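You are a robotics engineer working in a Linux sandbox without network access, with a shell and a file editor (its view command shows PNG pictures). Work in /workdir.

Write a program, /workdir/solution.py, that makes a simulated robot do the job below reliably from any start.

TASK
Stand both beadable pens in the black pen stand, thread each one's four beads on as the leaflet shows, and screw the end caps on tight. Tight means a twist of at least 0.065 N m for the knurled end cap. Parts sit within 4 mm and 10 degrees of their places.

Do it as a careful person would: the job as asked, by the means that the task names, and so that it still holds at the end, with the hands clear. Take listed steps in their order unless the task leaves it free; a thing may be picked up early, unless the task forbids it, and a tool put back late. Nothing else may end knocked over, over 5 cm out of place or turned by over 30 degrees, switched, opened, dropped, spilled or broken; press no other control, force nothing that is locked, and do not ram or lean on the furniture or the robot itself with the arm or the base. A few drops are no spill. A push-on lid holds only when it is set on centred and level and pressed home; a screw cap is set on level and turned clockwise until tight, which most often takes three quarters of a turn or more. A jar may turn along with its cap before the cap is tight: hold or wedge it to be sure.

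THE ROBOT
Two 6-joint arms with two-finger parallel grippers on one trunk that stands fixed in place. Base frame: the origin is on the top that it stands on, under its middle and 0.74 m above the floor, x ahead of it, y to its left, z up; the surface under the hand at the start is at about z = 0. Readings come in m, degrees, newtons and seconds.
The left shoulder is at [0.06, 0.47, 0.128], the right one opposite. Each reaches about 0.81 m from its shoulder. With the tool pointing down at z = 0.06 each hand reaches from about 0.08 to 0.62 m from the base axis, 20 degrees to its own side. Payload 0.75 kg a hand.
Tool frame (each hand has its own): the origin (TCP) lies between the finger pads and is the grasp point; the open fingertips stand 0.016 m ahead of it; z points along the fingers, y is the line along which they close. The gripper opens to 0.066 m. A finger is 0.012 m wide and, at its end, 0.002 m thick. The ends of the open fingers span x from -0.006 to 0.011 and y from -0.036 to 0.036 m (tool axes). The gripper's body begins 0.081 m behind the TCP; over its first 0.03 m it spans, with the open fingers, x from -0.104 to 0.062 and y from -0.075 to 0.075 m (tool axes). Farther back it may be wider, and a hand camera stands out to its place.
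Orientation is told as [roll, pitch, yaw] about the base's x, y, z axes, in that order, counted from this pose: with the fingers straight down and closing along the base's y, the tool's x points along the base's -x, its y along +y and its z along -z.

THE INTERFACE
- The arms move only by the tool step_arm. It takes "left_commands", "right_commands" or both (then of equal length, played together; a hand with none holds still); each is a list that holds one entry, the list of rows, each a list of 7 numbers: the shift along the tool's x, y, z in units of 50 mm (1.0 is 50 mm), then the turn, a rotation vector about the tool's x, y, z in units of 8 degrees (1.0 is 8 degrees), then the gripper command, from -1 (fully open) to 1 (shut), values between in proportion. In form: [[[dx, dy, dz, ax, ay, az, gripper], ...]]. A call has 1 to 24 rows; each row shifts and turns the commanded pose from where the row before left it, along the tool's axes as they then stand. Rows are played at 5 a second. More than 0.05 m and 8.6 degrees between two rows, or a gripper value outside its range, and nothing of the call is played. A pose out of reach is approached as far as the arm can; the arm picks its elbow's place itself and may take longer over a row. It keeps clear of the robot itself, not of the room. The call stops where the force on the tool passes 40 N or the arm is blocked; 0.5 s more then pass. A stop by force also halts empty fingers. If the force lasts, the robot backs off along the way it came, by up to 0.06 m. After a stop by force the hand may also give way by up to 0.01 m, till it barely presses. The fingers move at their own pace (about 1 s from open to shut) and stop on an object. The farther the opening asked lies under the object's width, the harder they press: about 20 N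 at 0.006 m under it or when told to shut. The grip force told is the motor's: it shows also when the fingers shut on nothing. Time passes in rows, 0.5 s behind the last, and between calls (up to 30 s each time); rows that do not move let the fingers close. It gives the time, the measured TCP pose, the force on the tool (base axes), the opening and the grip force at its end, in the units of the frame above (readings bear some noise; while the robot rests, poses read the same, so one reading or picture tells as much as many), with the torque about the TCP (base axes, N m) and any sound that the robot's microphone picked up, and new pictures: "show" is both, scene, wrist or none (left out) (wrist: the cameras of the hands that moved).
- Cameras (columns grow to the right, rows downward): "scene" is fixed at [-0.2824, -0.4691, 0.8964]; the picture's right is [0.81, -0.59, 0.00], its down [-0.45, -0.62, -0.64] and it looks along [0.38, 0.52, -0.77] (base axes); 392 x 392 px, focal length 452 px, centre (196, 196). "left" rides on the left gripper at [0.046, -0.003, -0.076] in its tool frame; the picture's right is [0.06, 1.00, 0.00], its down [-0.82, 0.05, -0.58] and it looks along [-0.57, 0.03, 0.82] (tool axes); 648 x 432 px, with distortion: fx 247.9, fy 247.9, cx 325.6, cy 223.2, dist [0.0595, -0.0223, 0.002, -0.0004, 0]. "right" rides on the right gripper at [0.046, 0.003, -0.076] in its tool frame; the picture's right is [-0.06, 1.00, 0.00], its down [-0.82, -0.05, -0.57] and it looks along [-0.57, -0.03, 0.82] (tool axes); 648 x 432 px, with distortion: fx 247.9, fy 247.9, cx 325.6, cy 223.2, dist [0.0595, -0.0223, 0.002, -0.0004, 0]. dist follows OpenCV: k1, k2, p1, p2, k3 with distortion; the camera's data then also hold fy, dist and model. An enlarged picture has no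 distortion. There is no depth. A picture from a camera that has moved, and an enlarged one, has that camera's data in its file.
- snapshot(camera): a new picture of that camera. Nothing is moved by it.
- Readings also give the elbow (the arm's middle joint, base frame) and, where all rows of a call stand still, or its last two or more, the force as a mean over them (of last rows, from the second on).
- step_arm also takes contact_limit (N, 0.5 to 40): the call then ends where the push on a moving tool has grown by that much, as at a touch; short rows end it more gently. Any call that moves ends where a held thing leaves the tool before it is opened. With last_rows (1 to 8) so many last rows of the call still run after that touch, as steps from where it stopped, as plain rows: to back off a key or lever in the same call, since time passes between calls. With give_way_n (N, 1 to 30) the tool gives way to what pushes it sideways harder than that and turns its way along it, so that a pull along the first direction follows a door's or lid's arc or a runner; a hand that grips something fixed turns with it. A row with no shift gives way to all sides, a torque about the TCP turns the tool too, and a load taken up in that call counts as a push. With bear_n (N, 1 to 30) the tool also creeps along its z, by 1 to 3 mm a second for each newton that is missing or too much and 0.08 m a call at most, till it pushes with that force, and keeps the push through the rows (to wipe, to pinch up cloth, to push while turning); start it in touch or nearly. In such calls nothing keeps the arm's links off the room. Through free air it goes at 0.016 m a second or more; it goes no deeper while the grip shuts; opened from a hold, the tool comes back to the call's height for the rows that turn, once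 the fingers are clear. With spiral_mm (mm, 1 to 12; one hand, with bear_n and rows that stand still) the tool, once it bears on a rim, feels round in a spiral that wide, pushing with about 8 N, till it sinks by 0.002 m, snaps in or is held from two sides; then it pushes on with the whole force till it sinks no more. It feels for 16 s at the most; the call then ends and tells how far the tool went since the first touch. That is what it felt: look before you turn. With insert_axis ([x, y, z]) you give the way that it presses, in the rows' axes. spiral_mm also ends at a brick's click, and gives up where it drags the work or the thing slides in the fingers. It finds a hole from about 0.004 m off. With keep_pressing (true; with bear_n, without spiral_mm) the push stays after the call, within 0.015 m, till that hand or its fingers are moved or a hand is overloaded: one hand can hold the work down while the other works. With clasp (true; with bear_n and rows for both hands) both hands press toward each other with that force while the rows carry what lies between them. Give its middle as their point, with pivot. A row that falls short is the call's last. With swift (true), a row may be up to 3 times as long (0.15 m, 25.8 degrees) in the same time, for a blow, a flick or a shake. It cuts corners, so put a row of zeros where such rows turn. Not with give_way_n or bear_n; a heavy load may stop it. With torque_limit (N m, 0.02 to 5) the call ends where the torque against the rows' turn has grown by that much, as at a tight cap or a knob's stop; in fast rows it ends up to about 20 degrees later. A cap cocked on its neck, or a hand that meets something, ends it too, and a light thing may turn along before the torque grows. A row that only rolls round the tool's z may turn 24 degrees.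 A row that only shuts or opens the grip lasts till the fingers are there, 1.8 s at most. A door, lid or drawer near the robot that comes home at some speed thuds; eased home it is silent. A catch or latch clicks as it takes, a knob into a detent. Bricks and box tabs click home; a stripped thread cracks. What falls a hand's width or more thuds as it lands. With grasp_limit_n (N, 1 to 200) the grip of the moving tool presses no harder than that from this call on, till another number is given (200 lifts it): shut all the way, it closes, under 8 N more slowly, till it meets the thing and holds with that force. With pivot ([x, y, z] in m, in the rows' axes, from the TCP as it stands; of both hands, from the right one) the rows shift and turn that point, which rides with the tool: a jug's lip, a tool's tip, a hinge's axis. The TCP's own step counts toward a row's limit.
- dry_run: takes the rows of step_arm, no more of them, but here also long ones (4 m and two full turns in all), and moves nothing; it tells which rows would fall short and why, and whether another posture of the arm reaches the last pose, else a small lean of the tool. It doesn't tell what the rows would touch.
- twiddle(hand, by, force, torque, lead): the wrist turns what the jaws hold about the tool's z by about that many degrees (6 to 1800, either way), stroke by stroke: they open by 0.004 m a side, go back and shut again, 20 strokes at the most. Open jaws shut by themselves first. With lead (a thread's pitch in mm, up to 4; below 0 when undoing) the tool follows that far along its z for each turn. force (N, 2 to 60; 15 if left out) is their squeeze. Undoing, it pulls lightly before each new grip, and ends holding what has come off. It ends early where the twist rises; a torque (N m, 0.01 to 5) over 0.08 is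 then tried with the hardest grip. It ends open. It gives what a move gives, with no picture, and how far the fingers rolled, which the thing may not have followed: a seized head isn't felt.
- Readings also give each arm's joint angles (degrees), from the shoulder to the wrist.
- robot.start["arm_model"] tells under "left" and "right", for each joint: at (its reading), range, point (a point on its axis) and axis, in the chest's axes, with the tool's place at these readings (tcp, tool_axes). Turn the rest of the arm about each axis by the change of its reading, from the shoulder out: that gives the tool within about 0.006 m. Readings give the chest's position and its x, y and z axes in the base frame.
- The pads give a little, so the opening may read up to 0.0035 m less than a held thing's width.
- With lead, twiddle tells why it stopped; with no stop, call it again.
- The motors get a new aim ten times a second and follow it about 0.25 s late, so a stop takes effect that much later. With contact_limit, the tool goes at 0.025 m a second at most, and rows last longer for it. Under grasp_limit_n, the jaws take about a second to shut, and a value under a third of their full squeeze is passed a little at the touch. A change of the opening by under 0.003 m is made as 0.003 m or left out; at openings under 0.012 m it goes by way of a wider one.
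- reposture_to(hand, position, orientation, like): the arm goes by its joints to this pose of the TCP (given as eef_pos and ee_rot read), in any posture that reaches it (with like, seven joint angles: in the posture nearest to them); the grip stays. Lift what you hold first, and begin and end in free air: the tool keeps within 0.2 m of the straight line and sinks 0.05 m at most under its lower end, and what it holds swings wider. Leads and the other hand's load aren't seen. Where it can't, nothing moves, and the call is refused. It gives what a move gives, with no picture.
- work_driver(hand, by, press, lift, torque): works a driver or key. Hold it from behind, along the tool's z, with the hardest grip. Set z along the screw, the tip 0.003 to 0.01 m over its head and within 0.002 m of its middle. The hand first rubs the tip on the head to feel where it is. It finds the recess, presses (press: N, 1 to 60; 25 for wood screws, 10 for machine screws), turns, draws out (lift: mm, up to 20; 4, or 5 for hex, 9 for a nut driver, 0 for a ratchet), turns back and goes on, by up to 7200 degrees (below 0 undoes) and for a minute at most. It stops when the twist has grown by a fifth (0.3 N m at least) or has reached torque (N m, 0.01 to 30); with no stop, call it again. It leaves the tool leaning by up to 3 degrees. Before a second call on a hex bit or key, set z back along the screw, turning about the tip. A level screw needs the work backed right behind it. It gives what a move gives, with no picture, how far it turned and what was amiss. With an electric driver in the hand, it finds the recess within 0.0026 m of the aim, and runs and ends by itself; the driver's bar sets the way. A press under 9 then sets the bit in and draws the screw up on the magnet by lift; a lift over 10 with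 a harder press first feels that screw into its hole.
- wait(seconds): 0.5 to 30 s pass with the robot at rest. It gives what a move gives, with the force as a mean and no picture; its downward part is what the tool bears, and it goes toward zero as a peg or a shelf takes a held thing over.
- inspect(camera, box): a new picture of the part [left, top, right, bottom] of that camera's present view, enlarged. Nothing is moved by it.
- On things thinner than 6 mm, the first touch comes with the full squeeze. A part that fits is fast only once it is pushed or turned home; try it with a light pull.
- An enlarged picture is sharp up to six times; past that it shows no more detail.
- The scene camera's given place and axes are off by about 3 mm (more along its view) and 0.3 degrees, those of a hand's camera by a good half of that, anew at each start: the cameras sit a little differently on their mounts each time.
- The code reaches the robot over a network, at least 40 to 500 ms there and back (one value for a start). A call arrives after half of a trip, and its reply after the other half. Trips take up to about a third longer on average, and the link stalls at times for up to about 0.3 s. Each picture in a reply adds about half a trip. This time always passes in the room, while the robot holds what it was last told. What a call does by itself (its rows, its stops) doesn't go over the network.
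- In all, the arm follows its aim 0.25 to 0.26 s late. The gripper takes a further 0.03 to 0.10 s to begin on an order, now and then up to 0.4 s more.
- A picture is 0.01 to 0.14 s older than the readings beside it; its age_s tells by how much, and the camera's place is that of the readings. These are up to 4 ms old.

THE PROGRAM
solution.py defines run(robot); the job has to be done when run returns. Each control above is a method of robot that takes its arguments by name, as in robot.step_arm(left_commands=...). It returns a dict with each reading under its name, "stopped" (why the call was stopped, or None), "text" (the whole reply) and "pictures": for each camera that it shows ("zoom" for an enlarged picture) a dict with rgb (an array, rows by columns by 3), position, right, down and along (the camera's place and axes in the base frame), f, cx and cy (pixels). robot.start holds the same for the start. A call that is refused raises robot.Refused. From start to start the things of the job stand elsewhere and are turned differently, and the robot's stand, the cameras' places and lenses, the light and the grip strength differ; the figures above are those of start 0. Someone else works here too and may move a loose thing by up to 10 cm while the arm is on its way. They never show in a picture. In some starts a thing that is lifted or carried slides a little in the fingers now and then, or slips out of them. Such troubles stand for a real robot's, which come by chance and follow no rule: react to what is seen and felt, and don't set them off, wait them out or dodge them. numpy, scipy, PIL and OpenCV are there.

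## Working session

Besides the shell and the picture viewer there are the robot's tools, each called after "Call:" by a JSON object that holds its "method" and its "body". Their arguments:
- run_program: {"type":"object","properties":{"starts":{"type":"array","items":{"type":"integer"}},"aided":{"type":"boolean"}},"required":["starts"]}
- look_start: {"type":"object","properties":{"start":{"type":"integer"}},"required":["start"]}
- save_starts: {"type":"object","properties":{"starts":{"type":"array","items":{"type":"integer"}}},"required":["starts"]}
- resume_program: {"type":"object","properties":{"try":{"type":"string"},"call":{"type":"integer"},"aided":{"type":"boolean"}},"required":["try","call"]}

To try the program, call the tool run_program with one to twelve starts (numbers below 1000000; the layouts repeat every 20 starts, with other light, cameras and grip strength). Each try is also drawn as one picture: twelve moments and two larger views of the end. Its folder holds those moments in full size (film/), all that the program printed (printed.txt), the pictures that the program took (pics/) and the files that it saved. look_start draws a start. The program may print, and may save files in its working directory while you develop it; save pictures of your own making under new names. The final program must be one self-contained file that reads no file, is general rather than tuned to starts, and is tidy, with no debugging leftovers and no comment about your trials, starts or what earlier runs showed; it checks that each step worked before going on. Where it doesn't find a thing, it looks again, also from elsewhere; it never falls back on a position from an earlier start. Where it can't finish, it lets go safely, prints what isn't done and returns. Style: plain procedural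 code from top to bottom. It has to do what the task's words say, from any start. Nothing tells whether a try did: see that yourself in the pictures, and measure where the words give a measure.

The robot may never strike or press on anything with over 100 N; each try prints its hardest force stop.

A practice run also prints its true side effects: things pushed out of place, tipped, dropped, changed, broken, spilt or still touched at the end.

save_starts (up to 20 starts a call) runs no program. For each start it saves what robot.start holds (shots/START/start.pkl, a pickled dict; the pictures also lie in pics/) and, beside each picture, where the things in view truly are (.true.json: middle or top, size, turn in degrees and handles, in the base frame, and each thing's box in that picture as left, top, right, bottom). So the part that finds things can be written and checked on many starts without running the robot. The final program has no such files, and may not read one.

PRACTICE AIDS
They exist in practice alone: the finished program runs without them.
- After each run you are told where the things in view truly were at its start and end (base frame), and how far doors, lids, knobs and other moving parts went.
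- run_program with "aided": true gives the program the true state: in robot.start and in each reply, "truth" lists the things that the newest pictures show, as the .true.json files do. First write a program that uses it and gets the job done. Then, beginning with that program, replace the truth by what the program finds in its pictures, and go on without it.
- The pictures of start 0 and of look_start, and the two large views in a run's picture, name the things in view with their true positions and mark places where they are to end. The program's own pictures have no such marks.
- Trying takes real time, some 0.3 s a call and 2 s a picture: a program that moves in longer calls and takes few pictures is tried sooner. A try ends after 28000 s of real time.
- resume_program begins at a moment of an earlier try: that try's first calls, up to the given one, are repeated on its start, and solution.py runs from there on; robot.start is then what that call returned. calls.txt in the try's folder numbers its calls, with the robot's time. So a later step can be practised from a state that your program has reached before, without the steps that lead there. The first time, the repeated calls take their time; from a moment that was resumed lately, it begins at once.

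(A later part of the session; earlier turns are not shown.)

```bash
cd /workdir/dev; cat src/10_core.py src/20_vision.py | tail -n +330; cat src/30_plan.py
```

```text
    """A new view from the hand's camera, enlarged to show the points and a margin round them."""
    lens = robot.start["pictures"][arm["name"]]
    size = np.array(lens["rgb"].shape[1::-1])
    corner, box = np.zeros(2), size
    if points is not None:
        p, R = compose(tool_pose(arm), arm["camera"])
        ahead = (np.atleast_2d(points) - p) @ R
        depths = np.maximum(ahead[:, 2:], 0.02)
        pixels = lens["f"] * ahead[:, :2] / depths + [lens["cx"], lens["cy"]]
        border = lens["f"] * margin * norm(ahead)[:, None] / depths ** 2
        low, high = np.clip((pixels - border).min(0), 0, size), np.clip((pixels + border).max(0), 0, size)
        box = size * np.clip(((high - low) / size).max(), 1 / 6, 1)
        corner = np.clip((low + high - box) / 2, 0, size - box)
    reply = robot.inspect(camera=arm["name"], box=[int(v) for v in (*corner, *(corner + box))])
    return view_of(arm, reply["pictures"]["zoom"])


def past_load(view):
    """The view with what the hand holds marked as hiding."""
    load, hidden = view["arm"]["load"], view["hidden"].copy()
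    for part in shape_of(load) if load else []:
        blot(view, hidden, spread(compose(view["tool"], load["in_hand"]), part["corners"]), 1.5 * MM)
    return {**view, "hidden": hidden}


def project(view, points):
    ahead = (points - view["camera"][0]) @ view["camera"][1]
    return view["f"] * ahead[..., :2] / np.maximum(ahead[..., 2:], 5 * MM) + view["centre"]


def pixels_per_metre(view, point):
    return view["f"] / norm(point - view["camera"][0])


def blot(view, mask, points, margin):
    """Marks where a convex solid, grown by the margin, shows in the picture."""
    outline = cv2.convexHull(np.round(project(view, points)).astype(np.int32))
    cv2.fillConvexPoly(mask, outline, 1)
    cv2.polylines(mask, [outline], True, 1, 1 + min(int(2 * margin * pixels_per_metre(view, points.mean(0))), 300))


def sample(image, pixels):
    pixels = pixels.astype(np.float32)
    return cv2.remap(image, pixels[..., 0], pixels[..., 1], cv2.INTER_LINEAR, borderMode=cv2.BORDER_REPLICATE)


def in_sight(view, pixels):
    hidden = view["hidden"]
    size = np.array(hidden.shape[::-1])
    column, row = np.moveaxis(np.clip(pixels, 0, size - 1).astype(int), -1, 0)
    return ((pixels > 3) & (pixels < size - 4)).all(-1) & (hidden[row, column] == 0)


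def along_lines(view, starts, ends, step):
    """Points at even steps in the picture along straight lines, with their pixels and the normals there."""
    ways = project(view, ends) - project(view, starts)
    run = np.r_[0, np.cumsum(np.minimum(norm(ways), 100 * step))]
    marks = np.arange(0.3 * step, run[-1], step)
    line = np.searchsorted(run, marks) - 1
    points = starts[line] + (ends - starts)[line] * ((marks - run[line]) / np.diff(run)[line])[:, None]
    return points, project(view, points), unit(ways[line, ::-1]) * [1, -1]


def edges_of(view, shape, pose, step):
    """Where the shape's edges should show: points, their pixels and the normals there."""
    eye = (view["camera"][0] - pose[0]) @ pose[1]
    found, nearer = [], []
    for part in sorted(shape, key=lambda part: abs(part["corners"][:, 2].mean() - eye[2])):
        corners, borders = spread(pose, part["corners"]), part["borders"]
        pixels = project(view, corners).astype(np.float32)
        order = cv2.convexHull(pixels, returnPoints=False)[:, 0]
        borders = borders[((eye - borders[:, 0]) * borders[:, 2]).sum(1) > 0]
        outer = along_lines(view, corners[order], corners[np.roll(order, 1)], step)
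        inner = along_lines(view, spread(pose, borders[:, 0]), spread(pose, borders[:, 1]), step)
        for edges, keep in ((outer, np.ones(len(outer[0]), bool)), (inner, inside_by(inner[1], pixels[order]) > 1)):
            for outline in nearer:
                keep &= inside_by(edges[1], outline) < -1
            found.append([values[keep] for values in edges])
        nearer.append(pixels[order])
    return [np.vstack(values) for values in zip(*found)]


def inside_by(pixels, outline):
    """How many pixels deep each point lies inside a convex outline."""
    inward = unit(np.roll(outline, -1, 0) - outline)[:, ::-1] * [-1, 1]
    return (pixels @ inward.T - (outline * inward).sum(1)).min(1)


def nearest_edges(image, pixels, normals, reach, grain):
    """For each point, how far along its normal the likeliest edge lies, and how strong that is."""
    places = np.linspace(-reach - grain, reach + grain, 2 * int(np.clip(2 * reach / grain, 4, 40)) + 5)
    line = pixels[:, None] + normals[:, None] * places[:, None]
    across, aside = normals[:, None] * grain, normals[:, None, ::-1] * [1, -1] * grain
    slope = sum(sample(image, line + across + k * aside) - sample(image, line - across + k * aside) for k in (-1.5, 0, 1.5))
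    drift = sample(image, line + aside) - sample(image, line - aside)
    strength = norm(slope) / 3
    inner = strength[:, 1:-1]
    peaks = (inner >= strength[:, :-2]) & (inner > strength[:, 2:]) & (norm(drift)[:, 1:-1] < inner)
    best = (peaks * np.sqrt(inner) * np.exp(-0.7 * (places[1:-1] / reach) ** 2)).argmax(1)
    before, top, after = (strength[np.arange(len(best)), best + k] for k in range(3))
    between = 0.5 * (before - after) / np.minimum(before - 2 * top + after, -1e-6)
    return places[best + 1] + np.clip(between, -1, 1) * (places[1] - places[0]), top * peaks.any(1)


def fit(views, shape, guess, doubt, reach):
    """Lays a shape onto the edges in the views. Doubt (m and rad, in base axes) tells how far the guess may be
    off; edges are sought within the reach. Gives the pose, the share of edges found and the information matrix."""
    pose, prior = guess, np.diag(1 / np.square(doubt))
    images = [cv2.GaussianBlur(view["rgb"].astype(np.float32), (0, 0), 0.8) for view in views]
    for shrink in (1, 0.8, 0.6, 0.45, 0.3, 0.2, 0.12, 0.08):
        rows, misses, strengths, widths = [], [], [], []
        for view, image in zip(views, images):
            scale = pixels_per_metre(view, pose[0])
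            points, pixels, normals = edges_of(view, shape, pose, 6)
            seen = in_sight(view, pixels)
            points, pixels, normals = points[seen], pixels[seen], normals[seen]
            if len(points) < 8:
                continue
            width = max(reach * scale * shrink, 2.0)
            miss, strength = nearest_edges(image, pixels, normals, width, max(1.0, width / 12))
            p, R = view["camera"]
            pull = np.c_[normals * view["f"], -((pixels - view["centre"]) * normals).sum(1)] @ R.T
            pull /= ((points - p) @ R[:, 2])[:, None]
            rows.append(np.c_[pull, np.cross(points - pose[0], pull)])
            misses.append(miss)
            strengths.append(strength)
            widths.append(np.full(len(miss), width))
        if not rows:
            return guess, 0.0, prior
        rows, misses, strengths, widths = (np.concatenate(part) for part in (rows, misses, strengths, widths))
        trust = np.clip(strengths / 10 - 0.3, 0, 1) / (0.5 * widths) ** 2
        step = np.zeros(6)
        for _ in range(5):
            weights = trust / (1 + ((misses - rows @ step) / (0.35 * widths)) ** 2) ** 2
            information = rows.T @ (rows * weights[:, None])
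            step = np.linalg.solve(information + prior, rows.T @ (weights * misses) - prior @ change_between(guess, pose))
        pose = changed(pose, step)
    return pose, np.mean((np.abs(misses - rows @ step) < 1.2) & (strengths > 5)), information + prior


# The table seen from above

def table_grid(centre, size, cell, height):
    x, y = (centre[k] + np.arange(-size[k] / 2, size[k] / 2, cell) for k in (0, 1))
    return np.stack([*np.meshgrid(x, y), np.full((len(y), len(x)), height)], -1)


def woodiness(view):
    """1 where the picture shows bare wood, 0 where it shows something grey, black or white."""
    warmth = cv2.GaussianBlur(view["rgb"][..., 0].astype(np.float32) - view["rgb"][..., 2], (0, 0), 1)
    return np.clip(warmth / (0.5 * np.percentile(warmth[view["hidden"] == 0], 85) + 1e-6) - 0.4, 0, 1)


def find_rectangle(views, size, height, centre, extent, yaws, open_side=False):
    """The level rectangle of that size that stands out best from the wood round it, and by how much (0 to 1).
    With open_side, its side toward +x is not looked for."""
    cell, band = 2 * MM, 8 * MM
    grid = table_grid(centre, np.add(extent, norm(np.array(size)) + 2 * band), cell, height)
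    wood = np.full(grid.shape[:2], -1, np.float32)
    for view in views:
        pixels = project(view, grid)
        wood = np.maximum(wood, np.where(in_sight(view, pixels), sample(woodiness(view), pixels), -1))
    wood = np.where(wood < 0, 0, wood - 0.5).astype(np.float32)
    half = int((norm(np.array(size)) / 2 + band) / cell)
    patch = table_grid([0, 0], [(2 * half + 0.5) * cell] * 2, cell, 0)
    patch -= patch[half, half]
    best = 0.0, None
    for yaw in yaws:
        local = (patch @ turn(Z * yaw))[..., :2]
        beyond = (np.abs(local) - np.array(size) / 2).max(-1)
        template = np.sign(beyond) * (np.abs(beyond) < band) * ((local[..., 0] < 0) | (not open_side))
        scores = cv2.matchTemplate(wood, template.astype(np.float32), cv2.TM_CCORR) * 2 / np.abs(template).sum()
        _, score, _, (column, row) = cv2.minMaxLoc(scores)
        if score > best[0]:
            best = score, level_pose(*grid[row + half, column + half, :2], 0, yaw)
    return best[1], best[0]


# Small parts seen from near by

PATCH_SCALE, PATCH_HALF, PATCH_PLAY = 3000, 48, 11
AXES = np.array([[np.sin(tilt) * np.cos(way), np.sin(tilt) * np.sin(way), np.cos(tilt)] for tilt in rad(np.arange(0, 91, 6))
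                 for way in np.linspace(0, 2 * np.pi, int(60 * np.sin(tilt)) + 1, endpoint=False)])


def edge_ways(image, grain):
    """The way of the edges at each pixel, as a complex number of twice their normal's angle; short where they are weak."""
    down, right = np.gradient(20 * np.sqrt(image + 10), axis=(0, 1))
    energy = cv2.GaussianBlur((down ** 2 + right ** 2).mean(-1), (0, 0), 1.2)
    return ((right + 1j * down) ** 2).mean(-1) / (energy + grain)


def patch_of(view, point):
    """The view turned to look straight at the point, at a fixed scale, with the ways of its edges."""
    p, R = view["camera"]
    patch = {"camera": (p, turn_between(R[:, 2], unit(point - p)) @ R), "f": PATCH_SCALE * norm(point - p), "centre": PATCH_HALF}
    steps = (np.arange(2 * PATCH_HALF + 1) - PATCH_HALF) / PATCH_SCALE
    pixels = project(view, point + np.stack(np.meshgrid(steps, steps), -1) @ patch["camera"][1][:, :2].T)
    blur = max(0.5, 0.5 * pixels_per_metre(view, point) / PATCH_SCALE)
    patch["rgb"] = sample(cv2.GaussianBlur(view["rgb"].astype(np.float32), (0, 0), blur), pixels)
    patch["seen"] = in_sight(view, pixels)
    ways = edge_ways(patch["rgb"], 4) * patch["seen"]
    patch["ways"] = np.stack([cv2.GaussianBlur(part.astype(np.float32), (0, 0), 0.6) for part in (ways.real, ways.imag)])
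    return patch


def seek(views, shape, guesses, reach, doubt):
    """The best fit of a shape near some guesses, each shifted by up to the reach (mm along x, y and z), with the
    share of its edges that was found."""
    shifts = np.stack(np.meshgrid(*[np.arange(-r, r + 1) * MM for r in reach]), -1).reshape(-1, 3)
    scores = np.zeros((len(guesses), len(shifts))) - 0.3 * norm(shifts) / MM
    for view in views:
        scale = pixels_per_metre(view, guesses[0][0]) * MM
        ways = edge_ways(cv2.GaussianBlur(view["rgb"].astype(np.float32), (0, 0), 0.2 * scale), 36 / scale ** 2)
        ways = (ways * (view["hidden"] == 0)).astype(np.complex64)[..., None].view(np.float32)
        ways = cv2.GaussianBlur(ways, (0, 0), 0.4 * scale)
        for row, guess in zip(scores, guesses):
            points, pixels, normals = edges_of(view, shape, guess, 1.5 * scale)
            moves = project(view, guess[0] + shifts) - project(view, guess[0])
            nearness = norm(guess[0] - view["camera"][0]) / norm(points - view["camera"][0])
            wanted = ((normals @ [1, 1j]) ** 2 * in_sight(view, pixels))[:, None].view(float)
            row += np.einsum("ijk,jk", sample(ways, pixels + moves[:, None] * nearness[:, None]), wanted)
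    fits = []
    for k in np.argsort(-scores.max(1))[:3]:
        rough = fit(views, shape, shifted(guesses[k], shifts[scores[k].argmax()]), doubt, 2.5 * MM)[0]
        fits.append(fit(views, shape, rough, doubt, 1.2 * MM)[:2])
    return max(fits, key=lambda option: option[1])


def match_shape(patch, form, axes, firm=np.zeros(3)):
    """For each axis, how well the form's edges match the patch, and the pose in which they do. Along the firm
    direction it is known to be in the patch's middle."""
    p, R = patch["camera"]
    middle, side = p + R[:, 2] * patch["f"] / PATCH_SCALE, 2 * PATCH_PLAY + 1
    shape = KNURLED if form == "cap" else SHAPES[form]
    windows = np.lib.stride_tricks.sliding_window_view(patch["ways"], (side, side), (1, 2))
    windows = np.moveaxis(windows, 0, 2).reshape(*windows.shape[1:3], 2, -1)
    slants, ways = np.round(deg(np.arccos(np.clip(axes @ R[:, 2], -1, 1))) / 4) * 4, np.arctan2(axes @ R[:, 1], axes @ R[:, 0])
    shifts = (np.indices((side, side)).reshape(2, -1).T[:, ::-1] - PATCH_PLAY) @ R[:, :2].T / PATCH_SCALE
    astray = 10 * np.maximum(np.abs(shifts @ firm) / MM - 1.2, 0)
    scores, poses = np.full(len(axes), -np.inf), [None] * len(axes)
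    for slant in np.unique(slants):
        for spin in (0, 11, 22.5, 34) if form == "faceted" else (0,):
            turned = turn(Y * rad(slant)) @ turn(Z * rad(spin))
            _, pixels, normals = edges_of(patch, shape, (middle, R @ turned), 3)
            places, normals = (pixels - PATCH_HALF) @ [1, 1j], (normals @ [1, 1j]) ** 2
            for k in np.flatnonzero(slants == slant):
                at = places * np.exp(1j * ways[k]) + (PATCH_HALF - PATCH_PLAY + 0.5) * (1 + 1j)
                row, column = at.imag.astype(int), at.real.astype(int)
                wanted = (normals * np.exp(2j * ways[k])).astype(np.complex64).view(np.float32).reshape(-1, 2)
                match = np.einsum("ij,ijk", wanted, windows[row, column]) - astray
                down, right = divmod(match.argmax(), side)
                score = match.max() - 0.15 * patch["seen"][row + down, column + right].sum()
                if score > scores[k]:
                    scores[k], poses[k] = score, (middle + shifts[match.argmax()], R @ turn(Z * ways[k]) @ turned)
    return scores, poses


# Keeping clear. The arm is a set of balls, and all else a set of rounded boxes.

HAND_BODY = np.array([[x, y, -100, 29] for x in (-8, 6) for y in range(-57, 58, 19)] +
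                     [[50, 0, -83, 22], [-42, 0, -120, 29], [-80, 0, -127, 40], [0, 0, -145, 48], [0, 0, -195, 50]]) * MM
PEN_BALLS = np.array([[0, 0, z, 9.5 if z == 0 else 6] for z in range(-36, 97, 6)]) * MM
PINS = [(-60, -52), (-60, 0), (-60, 52), (-10, -26), (-10, 26)]
LEAFLET_LEAN = rad(20)
TABLE = level_pose(0, 0, 0, 0)


def hand_balls(opening):
    back = np.array([1, 3, 6, 10, 16, 24, 34, 46, 61, 78]) * MM
    r = np.minimum(1.5 * MM + 0.22 * back, 20 * MM) / 2
    across = (-2 * MM - 0.28 * back + r, 3 * MM - 0.02 * back, 8 * MM + 0.26 * back - r)
    fingers = [np.c_[x, side * (opening / 2 + 0.05 * back + r), 16 * MM - back, r + 0.04 * back] for x in across for side in (-1, 1)]
    return np.vstack([*fingers, HAND_BODY])


def moved_balls(pose, balls):
    return np.c_[spread(pose, balls[:, :3]), balls[:, 3]]


def laden_balls(arm):
    balls, load = hand_balls(arm["width"]), arm["load"]
    if not load:
        return balls
    return np.vstack([balls, moved_balls(load["in_hand"], PEN_BALLS if load["form"] == "pen" else np.array([[0, 0, 0, 9 * MM]]))])


def box_on(pose, middle, size, rounding=0.0):
    return spread(pose, np.multiply(middle, MM)), pose[1], np.multiply(size, MM / 2), rounding * MM


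def workplace(world):
    return np.mean([board[0] for board in world["boards"].values()], 0)


def floors(world):
    """The boxes that loose things can lie on."""
    boxes = [box_on(TABLE, [0, 0, -500], [4000, 4000, 1000])]
    boxes += [box_on(board, [0, 0, 0], [180, 160, 12]) for board in world["boards"].values()]
    boxes += [box_on(board, [58, 0, 25], [33, 33, 50]) for board in world["boards"].values()]
    return boxes + ([box_on(world["stand"], [0, 0, 24], [56, 140, 48])] if world["stand"] else [])


def fixtures(world):
    """The scene camera's mast, the arms' feet and the leaflet, or the room that the leaflet may take."""
    boxes = [box_on(TABLE, [0, 0, 10], [0, 0, 40], 58), box_on((X * 0.02, turn(Y * rad(-18))), [0, 0, 300], [0, 0, 600], 34)]
    for arm in world["arms"]:
        x, y, _ = arm["drawn"]["base"][0]
        boxes += [box_on(level_pose(x, y, 0, yaw), [0, 0, 6], [194, 76, 12]) for yaw in rad([0, 45, 90, 135])]
        boxes += [box_on(level_pose(x, y, 0, 0), [0, 0, 45], [76, 76, 90], 18)]
    if not world["leaflet"]:
        return boxes + [box_on(TABLE, [480, 0, 140], [500, 800, 280])]
    face = compose(world["leaflet"], (np.zeros(3), turn(Y * LEAFLET_LEAN)))
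    return boxes + [box_on(face, [0, 0, 142], [0, 430, 284], 6), box_on(world["leaflet"], [150, 0, 135], [100, 430, 270])]


def boxes_of(thing):
    if thing["pose"] is None:
        return []
    if thing["form"] == "pen":
        return [box_on(thing["pose"], [0, 0, 50], [0, 0, 92], 9.5), box_on(thing["pose"], [0, 0, -17], [0, 0, 34], 6)]
    return [box_on(thing["pose"], [0, 0, 0], [0, 0, 0], 9)]


def pins(world):
    return [box_on(board, [x, y, 6], [0, 0, 11], 1.8) for board in world["boards"].values() for x, y in PINS]


def obstacles(world, without=None):
    """All that the arms must not touch, the walls included, but for one thing."""
    boxes = floors(world) + fixtures(world) + pins(world)
    boxes += [box_on(TABLE, [0, side * 1080, 0], [4000, 1000, 4000]) for side in (-1, 1)]
    boxes += [box_on(board, [940, 0, 0], [1000, 4000, 4000]) for board in world["boards"].values()]
    boxes += [box for thing in world["pens"] + world["parts"] if thing is not without for box in boxes_of(thing)]
    return stacked(boxes)


def stacked(boxes):
    return [np.array(values) for values in zip(*boxes)]


def gaps(balls, boxes):
    """How far each ball is from each box."""
    middles, turns, halves, roundings = boxes
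    beyond = np.abs((balls[:, :3] - middles[:, None]) @ turns) - halves[:, None]
    return (norm(np.maximum(beyond, 0)) + np.minimum(beyond.max(-1), 0) - roundings[:, None] - balls[:, 3]).T


def floor_under(world, points):
    height = np.zeros(np.shape(points)[:-1])
    for middle, R, half, _ in floors(world):
        height = np.maximum(height, (middle[2] + half[2]) * (np.abs((points - middle) @ R) < half)[..., :2].all(-1))
    return height


def clearance(arm, q, balls, boxes):
    """The least gap between the arm at these joint angles and the boxes, or between its hand and its upper arm."""
    pose, (_, shoulder, elbow, wrist, _, _), _ = links(arm, q)
    hand = moved_balls(pose, balls)
    limbs = np.c_[np.vstack([np.linspace(wrist, elbow, 6)[1:], [0.75 * elbow + 0.25 * shoulder]]), np.full(6, 0.045)]
    upper_arm = np.vstack([np.linspace(shoulder, elbow, 5), [shoulder - Z * 0.07]])
    return min(gaps(np.vstack([hand, limbs]), boxes).min(), (norm(hand[:, :3] - upper_arm[:, None]) - hand[:, 3]).min() - 0.09)


def strain(arm, q):
    """0 for an easy posture, growing toward the joints' limits, infinite at them."""
    low, high = arm["limits"].T.copy()
    low[2:5], high[3] = rad([22, -80, 22]), rad(80)
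    low[0], high[0] = np.sort(rad([-55, 130]) * -arm["side"])
    room = deg(np.minimum(q - low, high - q))
    return np.inf if room.min() < 4 else float(np.square(np.maximum(1 - room / 25, 0)).sum())


def trouble(arm, poses, balls, boxes):
    """How awkward it is to go through poses that end near things; infinite where it can't be done. Brushing something
    is the last resort."""
    joints = [joints_for(arm, pose) for pose in poses]
    worst = max(strain(arm, q) for q in joints)
    if worst == np.inf or np.ptp(joints, axis=0).max() > 2:
        return np.inf
    room = np.array([clearance(arm, q, balls, boxes) for q in joints]) / MM
    brushing = 0 if room.min() > 0.7 else 8 - 3 * room.min() if room.min() > -2.5 else np.inf
    return worst + 2 * max(1 - room[:-1].min() / 7, 0) ** 2 + brushing


def holding(point, target, R):
    """The tool's pose that has a point of the tool at the target."""
    return target - R @ point, R


# Getting about

def raised(arm, q, height, least_reach=0.2):
    """The posture with the tool lifted to a height, drawn in or put out as far as the reach asks."""
    p, R = pose_at(arm, q)
    if p[2] >= height:
        return q
    behind = arm["base"][0] + R[:, 2] * arm["lengths"][2]
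    wrist = np.r_[p[:2], height] - behind
    flat = norm(wrist[:2])
    wrist[:2] *= np.clip(flat, least_reach, np.sqrt(max(0.585 ** 2 - wrist[2] ** 2, 0.04))) / flat
    lifted = joints_for(arm, (behind + wrist, R))
    lifted[5] = q[5] + (lifted[5] - q[5] + np.pi) % (2 * np.pi) - np.pi
    return np.clip(lifted, arm["limits"][:, 0] + rad(4), arm["limits"][:, 1] - rad(4))


def way_between(arm, start, end, advance):
    """The lowest plain way from one posture to another, or else one where two trees of random postures meet; or None.
    advance tells how far the arm gets from one posture toward another."""
    for height in (0, 0.05, 0.08, 0.12, 0.17, 0.22, 0.27, 0.33):
        for reach in (0.2, 0.28):
            way = [start, raised(arm, start, height, reach), raised(arm, end, height, reach), end]
            if all(advance(a, b) is b for a, b in zip(way, way[1:])):
                return way
    low, high = np.sort([start, end], 0) + rad([[-20, -35, -25, -25, -25, -60], [20, 5, 25, 25, 25, 60]])
    trees, random = ([[start]], [[end]]), np.random.default_rng(0)
    for count in range(300):
        target = random.uniform(low, high)
        if strain(arm, target) == np.inf:
            continue
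        for tree in trees[::1 if count % 2 else -1]:
            branch = min(tree, key=lambda branch: norm(branch[-1] - target))
            target = advance(branch[-1], target)
            tree.append(branch + [target])
        if trees[0][-1][-1] is trees[1][-1][-1]:
            way, rest = [start], trees[0][-1][1:] + trees[1][-1][-2::-1]
            while rest:
                k = next((k for k in range(len(rest) - 1, 0, -1) if advance(way[-1], rest[k]) is rest[k]), 0)
                way, rest = way + [rest[k]], rest[k + 1:]
            return way
    return None


def travel(robot, world, arm, goal):
    """Takes the tool to a pose by a way that keeps clear; gives why it was stopped, or None."""
    start, end = arm["q"], joints_for(arm, goal)
    boxes, balls = obstacles(world), laden_balls(arm)
    ends = [(q, clearance(arm, q, balls, boxes)) for q in (start, end)]

    def advance(a, b):
        for q in steps_between(arm, a, b, 0.012):
            if clearance(arm, q, balls, boxes) + slack < min(0.02, *(gap + 0.06 * np.abs(q - at).max() for at, gap in ends)):
                return a
            a = q
        return b

    for slack in (3 * MM, 8 * MM, 14 * MM):
        way = way_between(arm, start, end, advance)
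        note("way", slack, way)
        if way:
            break
    else:
        return "no clear way"
    for before, q in zip(way, way[1:]):
        if np.abs(q - before).max() > 1e-6:
            stopped = drive(robot, arm, [q], 0.025 if arm["load"] else 0.04)
            if stopped:
                return stopped
    return None


def park(robot, world, arm):
    if not arm["parked"]:
        arm["parked"] = not travel(robot, world, arm, (arm["base"][0] + [0.2, 0, 0.18], DOWN))


def employ(robot, world, arm):
    """Gets the other arm out of this one's way."""
    for other in world["arms"]:
        if other is not arm:
            park(robot, world, other)
    arm["parked"] = False
    return arm


def nearer_arm(world, point):
    return min(world["arms"], key=lambda arm: norm(arm["base"][0] - point))


def go_and_face(robot, world, arm, point, distance, dislike):
    """Takes the hand's camera to where it sees a point just over the fingertips, from about that distance.
    dislike rates each direction from the point to the camera, with its joint angles. Tells whether it got there."""
    if not arm["load"] and arm["grip"] > -1:
        set_opening(robot, arm, FULL_OPENING)
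    boxes, balls, options = obstacles(world), laden_balls(arm), []
    for farther in (1, 1.2):
        sighted = arm["camera"][0] + unit(Z - X * (0.22 if arm["load"] else 0.36)) * distance * farther
        for pitch in range(-30, 46, 15):
            for yaw in range(-180, 180, 20):
                pose = holding(sighted, point, tool_turn(yaw, pitch))
                q, way = joints_for(arm, pose), unit(spread(pose, arm["camera"][0]) - point)
                options.append((dislike(way, q) + strain(arm, q) + farther + 0.15 * norm(q - arm["q"]), pose, q, way))
    tries = 0
    for cost, pose, q, way in sorted(options, key=lambda option: option[0]):
        sightline = np.c_[point + np.outer(np.arange(0.03, 0.15, 0.01), way), np.full(12, 7 * MM)]
        if cost < np.inf and tries < 3 and clearance(arm, q, balls, boxes) > 0.015 and gaps(sightline, boxes).min() > 0:
            tries += 1
            if not travel(robot, world, arm, pose):
                return True
    return False
```

```bash
cd /workdir/dev; cat src/40_calibrate.py; head -260 src/50_find.py
```

```text
# Calibration. The fingertips tell how each camera sits on its hand, and the boards' mats how far each arm's
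# readings are off.

MAT_SIZE = 0.176, 0.156
# How far off these may be: the six joints' readings, the base's place and turn, the camera's turn about the TCP.
ARM_DOUBT = np.r_[rad([0.8, 0.5, 0.8, 2.5, 2.5, 3]), np.array([7, 3, 3]) * MM, rad([0.5, 0.5, 0.001, 0.25, 0.25, 0.001])]


def sight_fingers(arm, views):
    """Sets the camera's place on the hand so that the fingertips show where they are; tells whether they did."""
    hand = np.zeros(3), np.eye(3)
    shape = [solid([tip]) for tip in both_sides(FINGERTIP, arm["width"])]
    views = [{**view, "camera": arm["drawn"]["camera"], "hidden": 0 * view["hidden"]} for view in views]
    pose, share, _ = fit(views, shape, hand, [3 * MM] * 3 + [0.002] * 3, 6 * MM)
    if share > 0.45:
        arm["camera"] = arm["mount"] = compose(inverse(pose), arm["drawn"]["camera"])
    return share > 0.45


def sight_mat(world, view, name, centre, extent):
    """Finds a board's mat in a view and keeps the sighting for the calibration."""
    guess, score = find_rectangle([view], MAT_SIZE, 6 * MM, centre, extent, rad(np.arange(-30, 31, 3)))
    if score < 0.25:
        return
    pose, share, information = fit([view], MAT, guess, [0.03] * 3 + [0.1] * 3, 12 * MM)
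    if share > 0.7 and in_sight(view, project(view, spread(pose, MAT[0]["corners"]))).sum() >= 6:
        errors = np.linalg.inv(information) + np.diag(np.r_[[0.6 * MM] * 3, [0.003] * 3] ** 2)
        world["sightings"].append({"view": view, "board": name, "pose": compose(inverse(view["camera"]), pose),
                                   "weight": np.linalg.cholesky(np.linalg.inv(errors)).T})
        world["boards"].setdefault(name, guess)
        mat = project(view, spread(pose, table_grid([0, 0], (0.14, 0.12), 5 * MM, 6 * MM)))
        view["arm"]["greys"].append(np.median(sample(view["rgb"], mat)[in_sight(view, mat)], 0))
        solve_calibration(world)


def follow_board(world, view, point, extent=0.0):
    """Sets the pose of the board by a point anew, if the view shows it about where it was or within an extent of that.
    Gives where the view shows the mat's spot under the point, or None."""
    name, board = min(world["boards"].items(), key=lambda item: norm(item[1][0] - point))
    guess, score = board, 1
    if extent:
        guess, score = find_rectangle([view], MAT_SIZE, 6 * MM, board[0], (extent, extent), rad(np.arange(-30, 31, 3)))
    pose, share, _ = fit([view], MAT, guess if score > 0.35 else board, [4 * MM] * 3 + [0.02] * 3, 8 * MM)
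    note("board", name, board, pose, share, score)
    if share < 0.6:
        return None
    world["boards"][name] = level_pose(*pose[0][:2], 0, turn_of(pose[1])[2])
    return spread(pose, spread(inverse(board), point * [1, 1, 0]))


def solve_calibration(world):
    """Sets the arms' errors and the boards' places so that all sightings agree."""
    arms, boards, doubt = world["arms"], world["boards"], np.tile(ARM_DOUBT, 2)
    for _ in range(4):
        errors = np.concatenate([arm["errors"] for arm in arms])
        rows, misses = [np.eye(30, 30 + 3 * len(boards)) / doubt[:, None]], [errors / doubt]
        for sighting in world["sightings"]:
            arm, name = sighting["view"]["arm"], sighting["board"]
            tool, pivots, axes = links(arm, sighting["view"]["q"])
            seen = compose(compose(tool, arm["camera"]), sighting["pose"])
            axes = np.vstack([axes, np.eye(3), tool[1].T])
            sweeps = np.cross(axes, seen[0] - np.vstack([pivots, [pivots[0]] * 3, [tool[0]] * 3]))
            row, first = np.zeros((6, rows[0].shape[1])), 15 * (arm is arms[1])
            row[:, first:first + 15] = np.insert(np.c_[sweeps, axes], 6, np.eye(3, 6), 0).T
            row[[0, 1, 5], 30 + 3 * list(boards).index(name) + np.arange(3)] = -1
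            miss = sighting["weight"] @ change_between(boards[name], seen)
            trust = (1 + miss @ miss / 16) ** -0.25
            rows.append(trust * sighting["weight"] @ row)
            misses.append(trust * miss)
        step = -np.linalg.lstsq(np.vstack(rows), np.concatenate(misses), rcond=1e-12)[0]
        for arm, values in zip(arms, (errors + step[:30]).reshape(2, 15)):
            arm.update(errors=values, offset=values[:6], base=changed(arm["drawn"]["base"], values[6:12]),
                       camera=compose((np.zeros(3), turn(values[12:])), arm["mount"]))
        for name, (x, y, yaw) in zip(list(boards), step[30:].reshape(-1, 3)):
            boards[name] = changed(boards[name], np.array([x, y, 0, 0, 0, yaw]))


def find_leaflet(world, views):
    guess, score = find_rectangle(views, (0.06, 0.42), 0, workplace(world) + X * 0.25, (0.36, 0.3), rad(np.arange(-30, 31, 2)), True)
    if score > 0.12:
        world["leaflet"] = fit(views, LEAFLET, shifted(guess, guess[1] @ X * -0.03), [0.01, 0.02, MM, 0.003, 0.003, 0.05], 12 * MM)[0]


def view_board(robot, world, arm, name, distance):
    """Sights a board from a posture unlike those that this arm has sighted from."""
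    taken = [sighting["view"]["q"] for sighting in world["sightings"] if sighting["view"]["arm"] is arm] + [arm["q"]]
    board = world["boards"][name]
    if go_and_face(robot, world, arm, board[0], distance, lambda way, q: -norm((taken - q) * [2, 1.5, 1.5, 1.5, 1.5, 0.5]).min()):
        view = look(robot, arm, board[0], 0.16)
        sight_mat(world, view, name, board[0], (0.12, 0.12))
        return [view]
    return []


def calibrate(robot, world):
    """Finds the boards and the leaflet and sets both arms right; gives the views taken, or None if it failed."""
    views = []
    for arm in world["arms"]:
        employ(robot, world, arm)
        for x, y in ((0.2, 0.19), (0.12, 0.12), (0.28, 0.26), (0.12, 0.26), (0.28, 0.12)):
            centre = np.array([x, y * arm["side"], 0])
            if go_and_face(robot, world, arm, centre, 0.44, lambda way, q: -4 * way[2]):
                fingers = sight_fingers(arm, [look(robot, arm, spread(tool_pose(arm), Z * 0.012), 0.028)])
                views.append(look(robot, arm))
                if fingers:
                    sight_mat(world, views[-1], arm["name"], centre, (0.36, 0.34))
            if arm["name"] in world["boards"]:
                break
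        else:
            return None
    find_leaflet(world, views)
    for arm, other in (world["arms"][::-1], world["arms"]):
        employ(robot, world, arm)
        for name, distance in [(arm["name"], 0.4)] * 2 + [(other["name"], 0.4)] * 2 + [(arm["name"], 0.3)] * 3:
            views += view_board(robot, world, arm, name, distance)
    views = [placed(view) for view in views]
    find_leaflet(world, views)
    counts = [sum(sighting["view"]["arm"] is arm for sighting in world["sightings"]) for arm in world["arms"]]
    return views if world["leaflet"] and min(counts) >= 4 else None


# Finding things. Colours are given as their shares of red, green and blue.

COLOURS = [("red", 0.65, 0.17), ("green", 0.24, 0.5), ("blue", 0.18, 0.27), ("purple", 0.36, 0.2), ("yellow", 0.51, 0.38),
           ("white", 0.34, 0.34), ("white", 0.42, 0.34), ("pink", 0.46, 0.245), ("teal", 0.17, 0.43)]
METALS = {("spacer", "yellow"): "gold", ("spacer", "white"): "silver", ("cap", "yellow"): "cap", ("cap", "white"): "cap"}
FORMS = {"red": "round", "green": "round", "blue": "round", "purple": "round", "yellow": "faceted", "white": "faceted",
         "gold": "spacer", "silver": "spacer", "cap": "cap"}
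LEAST_MATCH = {"round": 52, "faceted": 75, "spacer": 52, "cap": 56}
HALF_HEIGHT = {"round": 8 * MM, "faceted": 7 * MM, "spacer": 4 * MM, "cap": 7 * MM}
BARREL, BARREL_TOP, ROD_TIP, PEN_POINT = 18 * MM, 33 * MM, 96 * MM, -40 * MM


def colour_shares(arm, rgb):
    balanced = (rgb + 1.0) / np.median(arm["greys"], 0)
    return balanced / balanced.sum(-1, keepdims=True)


def colour_index(arm, rgb):
    return norm(colour_shares(arm, rgb)[..., None, :] - np.array([[r, g, 1 - r - g] for _, r, g in COLOURS])).argmin(-1)


def colour_within(view, corners):
    """The name of the most vivid colour that shows on a convex solid; glare and holes are paler."""
    patch = patch_of(view, corners.mean(0))
    inside = np.zeros(patch["seen"].shape, np.uint8)
    blot(patch, inside, corners, 0)
    rgb = patch["rgb"][(inside > 0) & patch["seen"]]
    if len(rgb) < 20:
        return None
    paleness = colour_shares(view["arm"], rgb + 9).min(1)
    return COLOURS[colour_index(view["arm"], rgb[paleness <= np.percentile(paleness, 15)].mean(0))][0]


def on_near_end(view, pose, form, radii):
    """The pixels of circles on the end of a part that faces the camera."""
    height = np.sign((view["camera"][0] - pose[0]) @ pose[1][:, 2]) * HALF_HEIGHT[form] / MM
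    return project(view, spread(pose, np.array([ring(radius, height, 16) for radius in radii])))


def name_of(view, form, pose):
    """The name of the part of this form that shows at a pose; None if no such part has that colour."""
    colour = colour_within(view, spread(pose, 0.9 * SHAPES[form][0]["corners"]))
    name = METALS.get((form, colour), colour)
    return name if FORMS.get(name) == form else None


def stack_height(pen):
    return BARREL_TOP + sum(2 * HALF_HEIGHT[part["form"]] for part in pen["stack"])


def shape_of(thing):
    if thing["form"] != "pen":
        return SHAPES[thing["form"]]
    shape, height = SHAPES["pen"][:2], BARREL_TOP
    for part in thing["stack"]:
        body = lathe([(0.96 * r, h) for r, h in FACETED], (5.2,)) if part["form"] == "faceted" else SHAPES[part["form"]][0]
        shape = shape + [lifted(body, height + HALF_HEIGHT[part["form"]])]
        height += 2 * HALF_HEIGHT[part["form"]]
    if height < ROD_TIP:
        shape = shape + [lathe([(2, height / MM), (2, 95), (1, 96)])]
    return shape + ([] if thing["sunk"] else PEN_FOOT)


def lowest(thing, R):
    """How far the thing, so turned, reaches below its origin."""
    return -min((part["corners"] @ R[2]).min() for part in shape_of(thing))


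def settled(world, view, part, pose):
    """The pose moved along the line of sight to where the part rests on what is under it."""
    eye = view["camera"][0]
    point = pose[0]
    for _ in range(2):
        height = floor_under(world, point) + lowest(part, pose[1])
        point = eye + (pose[0] - eye) * (height - eye[2]) / (pose[0][2] - eye[2])
    return point, pose[1]


def roundness(image, seen):
    """How much a picture of the table, in cells of 1 mm, looks like the outline of a part round each cell."""
    ways, steps = edge_ways(image, 16) * seen, np.arange(-10, 11)
    offsets, support = steps + 1j * steps[:, None], []
    for quarter in range(4):
        radial = np.exp(2j * np.angle(offsets))
        arcs = radial * (np.abs(np.abs(offsets) - 7.5) < 2.5) * np.maximum((radial * 1j ** quarter).real, 0) ** 2
        arcs /= np.abs(arcs).sum()
        support.append(cv2.filter2D(ways.real, -1, arcs.real) + cv2.filter2D(ways.imag, -1, arcs.imag))
    return cv2.GaussianBlur(np.sort(support, 0)[:2].mean(0) * seen, (0, 0), 1)


def past_boxes(view, boxes):
    """The view with these boxes marked as hiding."""
    hidden = view["hidden"].copy()
    for middle, R, half, rounding in boxes:
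        corners = spread((middle, R), np.vstack([rectangle(2000, 2000, z) for z in (-1000, 1000)]) * half)
        if ((corners - view["camera"][0]) @ view["camera"][1][:, 2]).max() > 0.05:
            blot(view, hidden, corners, 0.8 * rounding)
    return {**view, "hidden": hidden}


def spots_in(world, view, centre):
    """The places round a centre, on the table or on top of the stand and the blocks, where a part may lie."""
    image, spots = cv2.GaussianBlur(view["rgb"].astype(np.float32), (0, 0), 0.7), []
    view = past_boxes(view, fixtures(world) + [box for pen in world["pens"] for box in boxes_of(pen)])
    for level, covered in ((0.011, past_boxes(view, floors(world)[3:])), (0.056, view)):
        grid = table_grid(centre, (0.44, 0.44), MM, level)
        pixels = project(view, grid)
        scores = roundness(sample(image, pixels), in_sight(covered, pixels))
        peaks = (scores == cv2.dilate(scores, np.ones((15, 15)))) & (scores > 0.12)
        spots += [(score, spot) for score, spot in zip(scores[peaks], grid[peaks]) if abs(floor_under(world, spot) - level) < 0.02]
    return [spot for _, spot in sorted(spots, key=lambda spot: -spot[0])]


def forms_left(world):
    """The forms of the parts that are not on a pen yet."""
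    placed = [part["name"] for pen in world["pens"] for part in pen["stack"] if part["name"] != "cap"]
    return sorted({form for name, form in FORMS.items() if name not in placed})


def axis_odds(form):
    """Parts mostly lie on an end, and never nearly so; caps lie on an end or on their side."""
    usual = (AXES[:, 2] > 0.999) | (AXES[:, 2] < 0.01) & (form == "cap")
    return np.where(usual, 8, -25 * ((AXES[:, 2] > np.cos(rad(20))) | (form == "cap")))


def weigh(view, point, forms):
    """For each form that has its colour at a point: how well it matches with each axis, and the poses of those."""
    patch, weighed = patch_of(view, point), {}
    for form in forms if patch["seen"].mean() > 0.6 else []:
        scores, poses = match_shape(patch, form, AXES)
        scores += axis_odds(form) - LEAST_MATCH[form]
        if name_of(view, form, poses[scores.argmax()]):
            weighed[form] = scores, poses
    return weighed


def survey(robot, world, centre, lean):
    """Looks at the table round a centre, from the side that lean points to, and notes the parts that are new.
    Gives the view of the whole, or None."""
    arm = employ(robot, world, nearer_arm(world, centre))
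    if not go_and_face(robot, world, arm, centre, 0.32, lambda way, q: 4 * norm(way - unit(Z + lean))):
        return None
    whole = look(robot, arm, centre, 0.16)
    follow_board(world, whole, centre, 0.16)
    for spot in spots_in(world, whole, centre)[:12]:
        if all(norm(part["pose"][0] - spot) > 13 * MM for part in world["parts"]):
            view = look(robot, arm, spot, 0.02)
            weighed = weigh(view, spot, forms_left(world))
            found = [(scores.max(), form, poses[scores.argmax()]) for form, (scores, poses) in weighed.items()]
            score, form, pose = max(found, key=lambda option: option[0], default=(-99, None, None))
            note("spot", spot, form and name_of(view, form, pose), score)
            if score > -8:
                part = {"name": name_of(view, form, pose), "form": form, "sure": False, "places": []}
                world["parts"].append({**part, "pose": settled(world, view, part, pose)})
    return whole


def shows_hole(view, pose, form):
    middle, round_it = np.median(sample(view["rgb"], on_near_end(view, pose, form, (1.2, 4.6))), (1, 2))
    return middle < 0.55 * round_it


def examine(robot, world, part):
    """Looks at a part from near by, from as many sides as it takes to be sure of its name and its axis. Spacers and
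    caps look alike, and of a cap an end has to show."""
    arm = employ(robot, world, nearer_arm(world, part["pose"][0]))
    totals, ways, mouth, misses = {}, [], np.zeros(3), 0

    def dislike(way, q):
        return 4 * (1 - abs(way @ part["pose"][1][:, 2])) + sum(3 * max(1 - norm(way - other) / 0.6, 0) for other in ways)

    while len(ways) < 6 and misses < 2 and go_and_face(robot, world, arm, part["pose"][0], 0.16, dislike):
        view = look(robot, arm, part["pose"][0], 0.02)
        ways.append(unit(view["camera"][0] - part["pose"][0]))
        weighed = weigh(view, part["pose"][0], [part["form"]] if part["places"] else forms_left(world))
        note("examine", part["name"], part["pose"], {n: s.max() for n, (s, p) in weighed.items()})
        if all(scores.max() < 0 for scores, _ in weighed.values()):
            misses += 1
            continue
        totals = {form: scores + (totals[form] - axis_odds(form) if form in totals else 0) for form, (scores, _) in weighed.items()}
        form = max(totals, key=lambda form: totals[form].max())
        best = totals[form].argmax()
        point, R = fit([view], SHAPES[form], weighed[form][1][best], [2 * MM] * 3 + [0.03] * 3, 0.8 * MM)[0]
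        name = name_of(view, form, (point, R))
        if not name:
            continue
        R = R if best else turn_between(R[:, 2], Z) @ R
        if abs(ways[-1] @ R[:, 2]) > 0.22:
            mouth += ways[-1] * (1 if shows_hole(view, (point, R), form) else -1)
        part.update(name=name, form=form, pose=(point, R @ DOWN if form == "cap" and mouth @ R[:, 2] > 0 else R))
        rivals = [totals[other] for other in totals if other != form] + [totals[form][np.abs(AXES @ AXES[best]) < np.cos(rad(30))]]
        wanted = min((6 - len(ways)) / 3, 1)
        plain = form in ("round", "faceted") or len(ways) > 1 and (form == "spacer" or abs(mouth @ R[:, 2]) > 0.2 + 0.25 * wanted)
        if plain and totals[form][best] - max(rival.max() for rival in rivals) > 10 * wanted:
            part["sure"] = True
            follow_board(world, look(robot, arm), point)
            note("examined", part["name"], part["pose"], mouth @ R[:, 2])
            return
    forget(world, part)


def forget(world, part):
    world["parts"] = [other for other in world["parts"] if other is not part]


def search_points(world, near):
    """Places to survey, and from which side: round a point, on the boards, all over the table, then from other sides."""
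    grid = [np.array([x, y, 0]) for x in (0.05, 0.2, 0.35) for y in np.arange(-0.45, 0.46, 0.18)]
    grid += [np.array([0.5, y, 0]) for y in (-0.45, -0.3, 0.3, 0.45)]
    boards = [board[0] + X * 0.02 for board in world["boards"].values()]
    points = [near * [1, 1, 0]] + [point for group in (boards, grid) for point in sorted(group, key=lambda point: norm(point - near))]
    leans = [-0.35 * X, 0.35 * Y, -0.35 * Y, 0.3 * X]
    return [(point, leans[(k + side) % 4]) for side, some in enumerate((points[:9], points, points)) for k, point in enumerate(some)]


def locate(robot, world, name, near):
    """The loose part of that name that is nearest to a point, after as much looking as it takes; or None."""
    for place in [None, *search_points(world, near)]:
        if place:
            survey(robot, world, *place)
        alike = [part for part in world["parts"] if (part["form"] == "round") == (FORMS[name] == "round")]
        alike = [part for part in alike if part["name"] == name or part["form"] != "round"]
        for part in sorted(alike, key=lambda part: (part["name"] != name, norm(part["pose"][0] - near))):
            if not part["sure"]:
                examine(robot, world, part)
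            if part["sure"] and part["name"] == name:
                return part
    return None


def sight_part(view, part, pose, least=0.9):
    """The part's exact pose near an expected one; None if it isn't there. In the fingers it may have turned, but it
    stays between them, and other colours show through its hole. A cap's mirroring side tells little about its axis."""
    axis, is_cap, held = pose[1][:, 2], part["form"] == "cap", part is view["arm"]["load"]
    axes = AXES[AXES[:, 2] > np.cos(rad(25 if held else 1))] @ turn_between(Z, axis).T
    scores, poses = match_shape(patch_of(view, pose[0]), part["form"], axes, view["tool"][1][:, 1] * held)
    guess = poses[(scores - (0.8 if is_cap else 0.1) * angle_between(axes, axis)).argmax()]
    found, share, _ = fit([view], shape_of(part), guess, [2 * MM] * 3 + [rad(3.5 if held and not is_cap else 1)] * 3, 0.8 * MM)
    note("sight", part["name"], pose, found, scores.max(), share, name_of(view, part["form"], found))
    there = scores.max() / LEAST_MATCH[part["form"]] + share > least
    return found if there and (held or name_of(view, part["form"], found) == part["name"]) else None


def pen_points(pose, low=0.0, high=ROD_TIP):
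    return spread(pose, np.outer([low, high], Z))


def sight_pen(views, pen, pose, lean):
    """The pen's exact pose near an expected one that may lean wrong by so many degrees, with the share of its edges
    that was found."""
    leans = [turn(rad([a, b, 0])) for a in range(-12, 13, 3) for b in range(-12, 13, 3) if np.hypot(a, b) <= lean]
    guesses = [holding(Z * BARREL, spread(pose, Z * BARREL), pose[1] @ R) for R in leans]
    found = seek(views, shape_of(pen), guesses, (7, 7, 2) if pen["sunk"] else (5, 5, 5), [1.5 * MM] * 3 + [rad(1.5 + lean / 6)] * 3)
    note("pen", pen["name"], len(views), shape_of(pen), *found, pose)
    return found


def sight_stand(world, views, guess):
```

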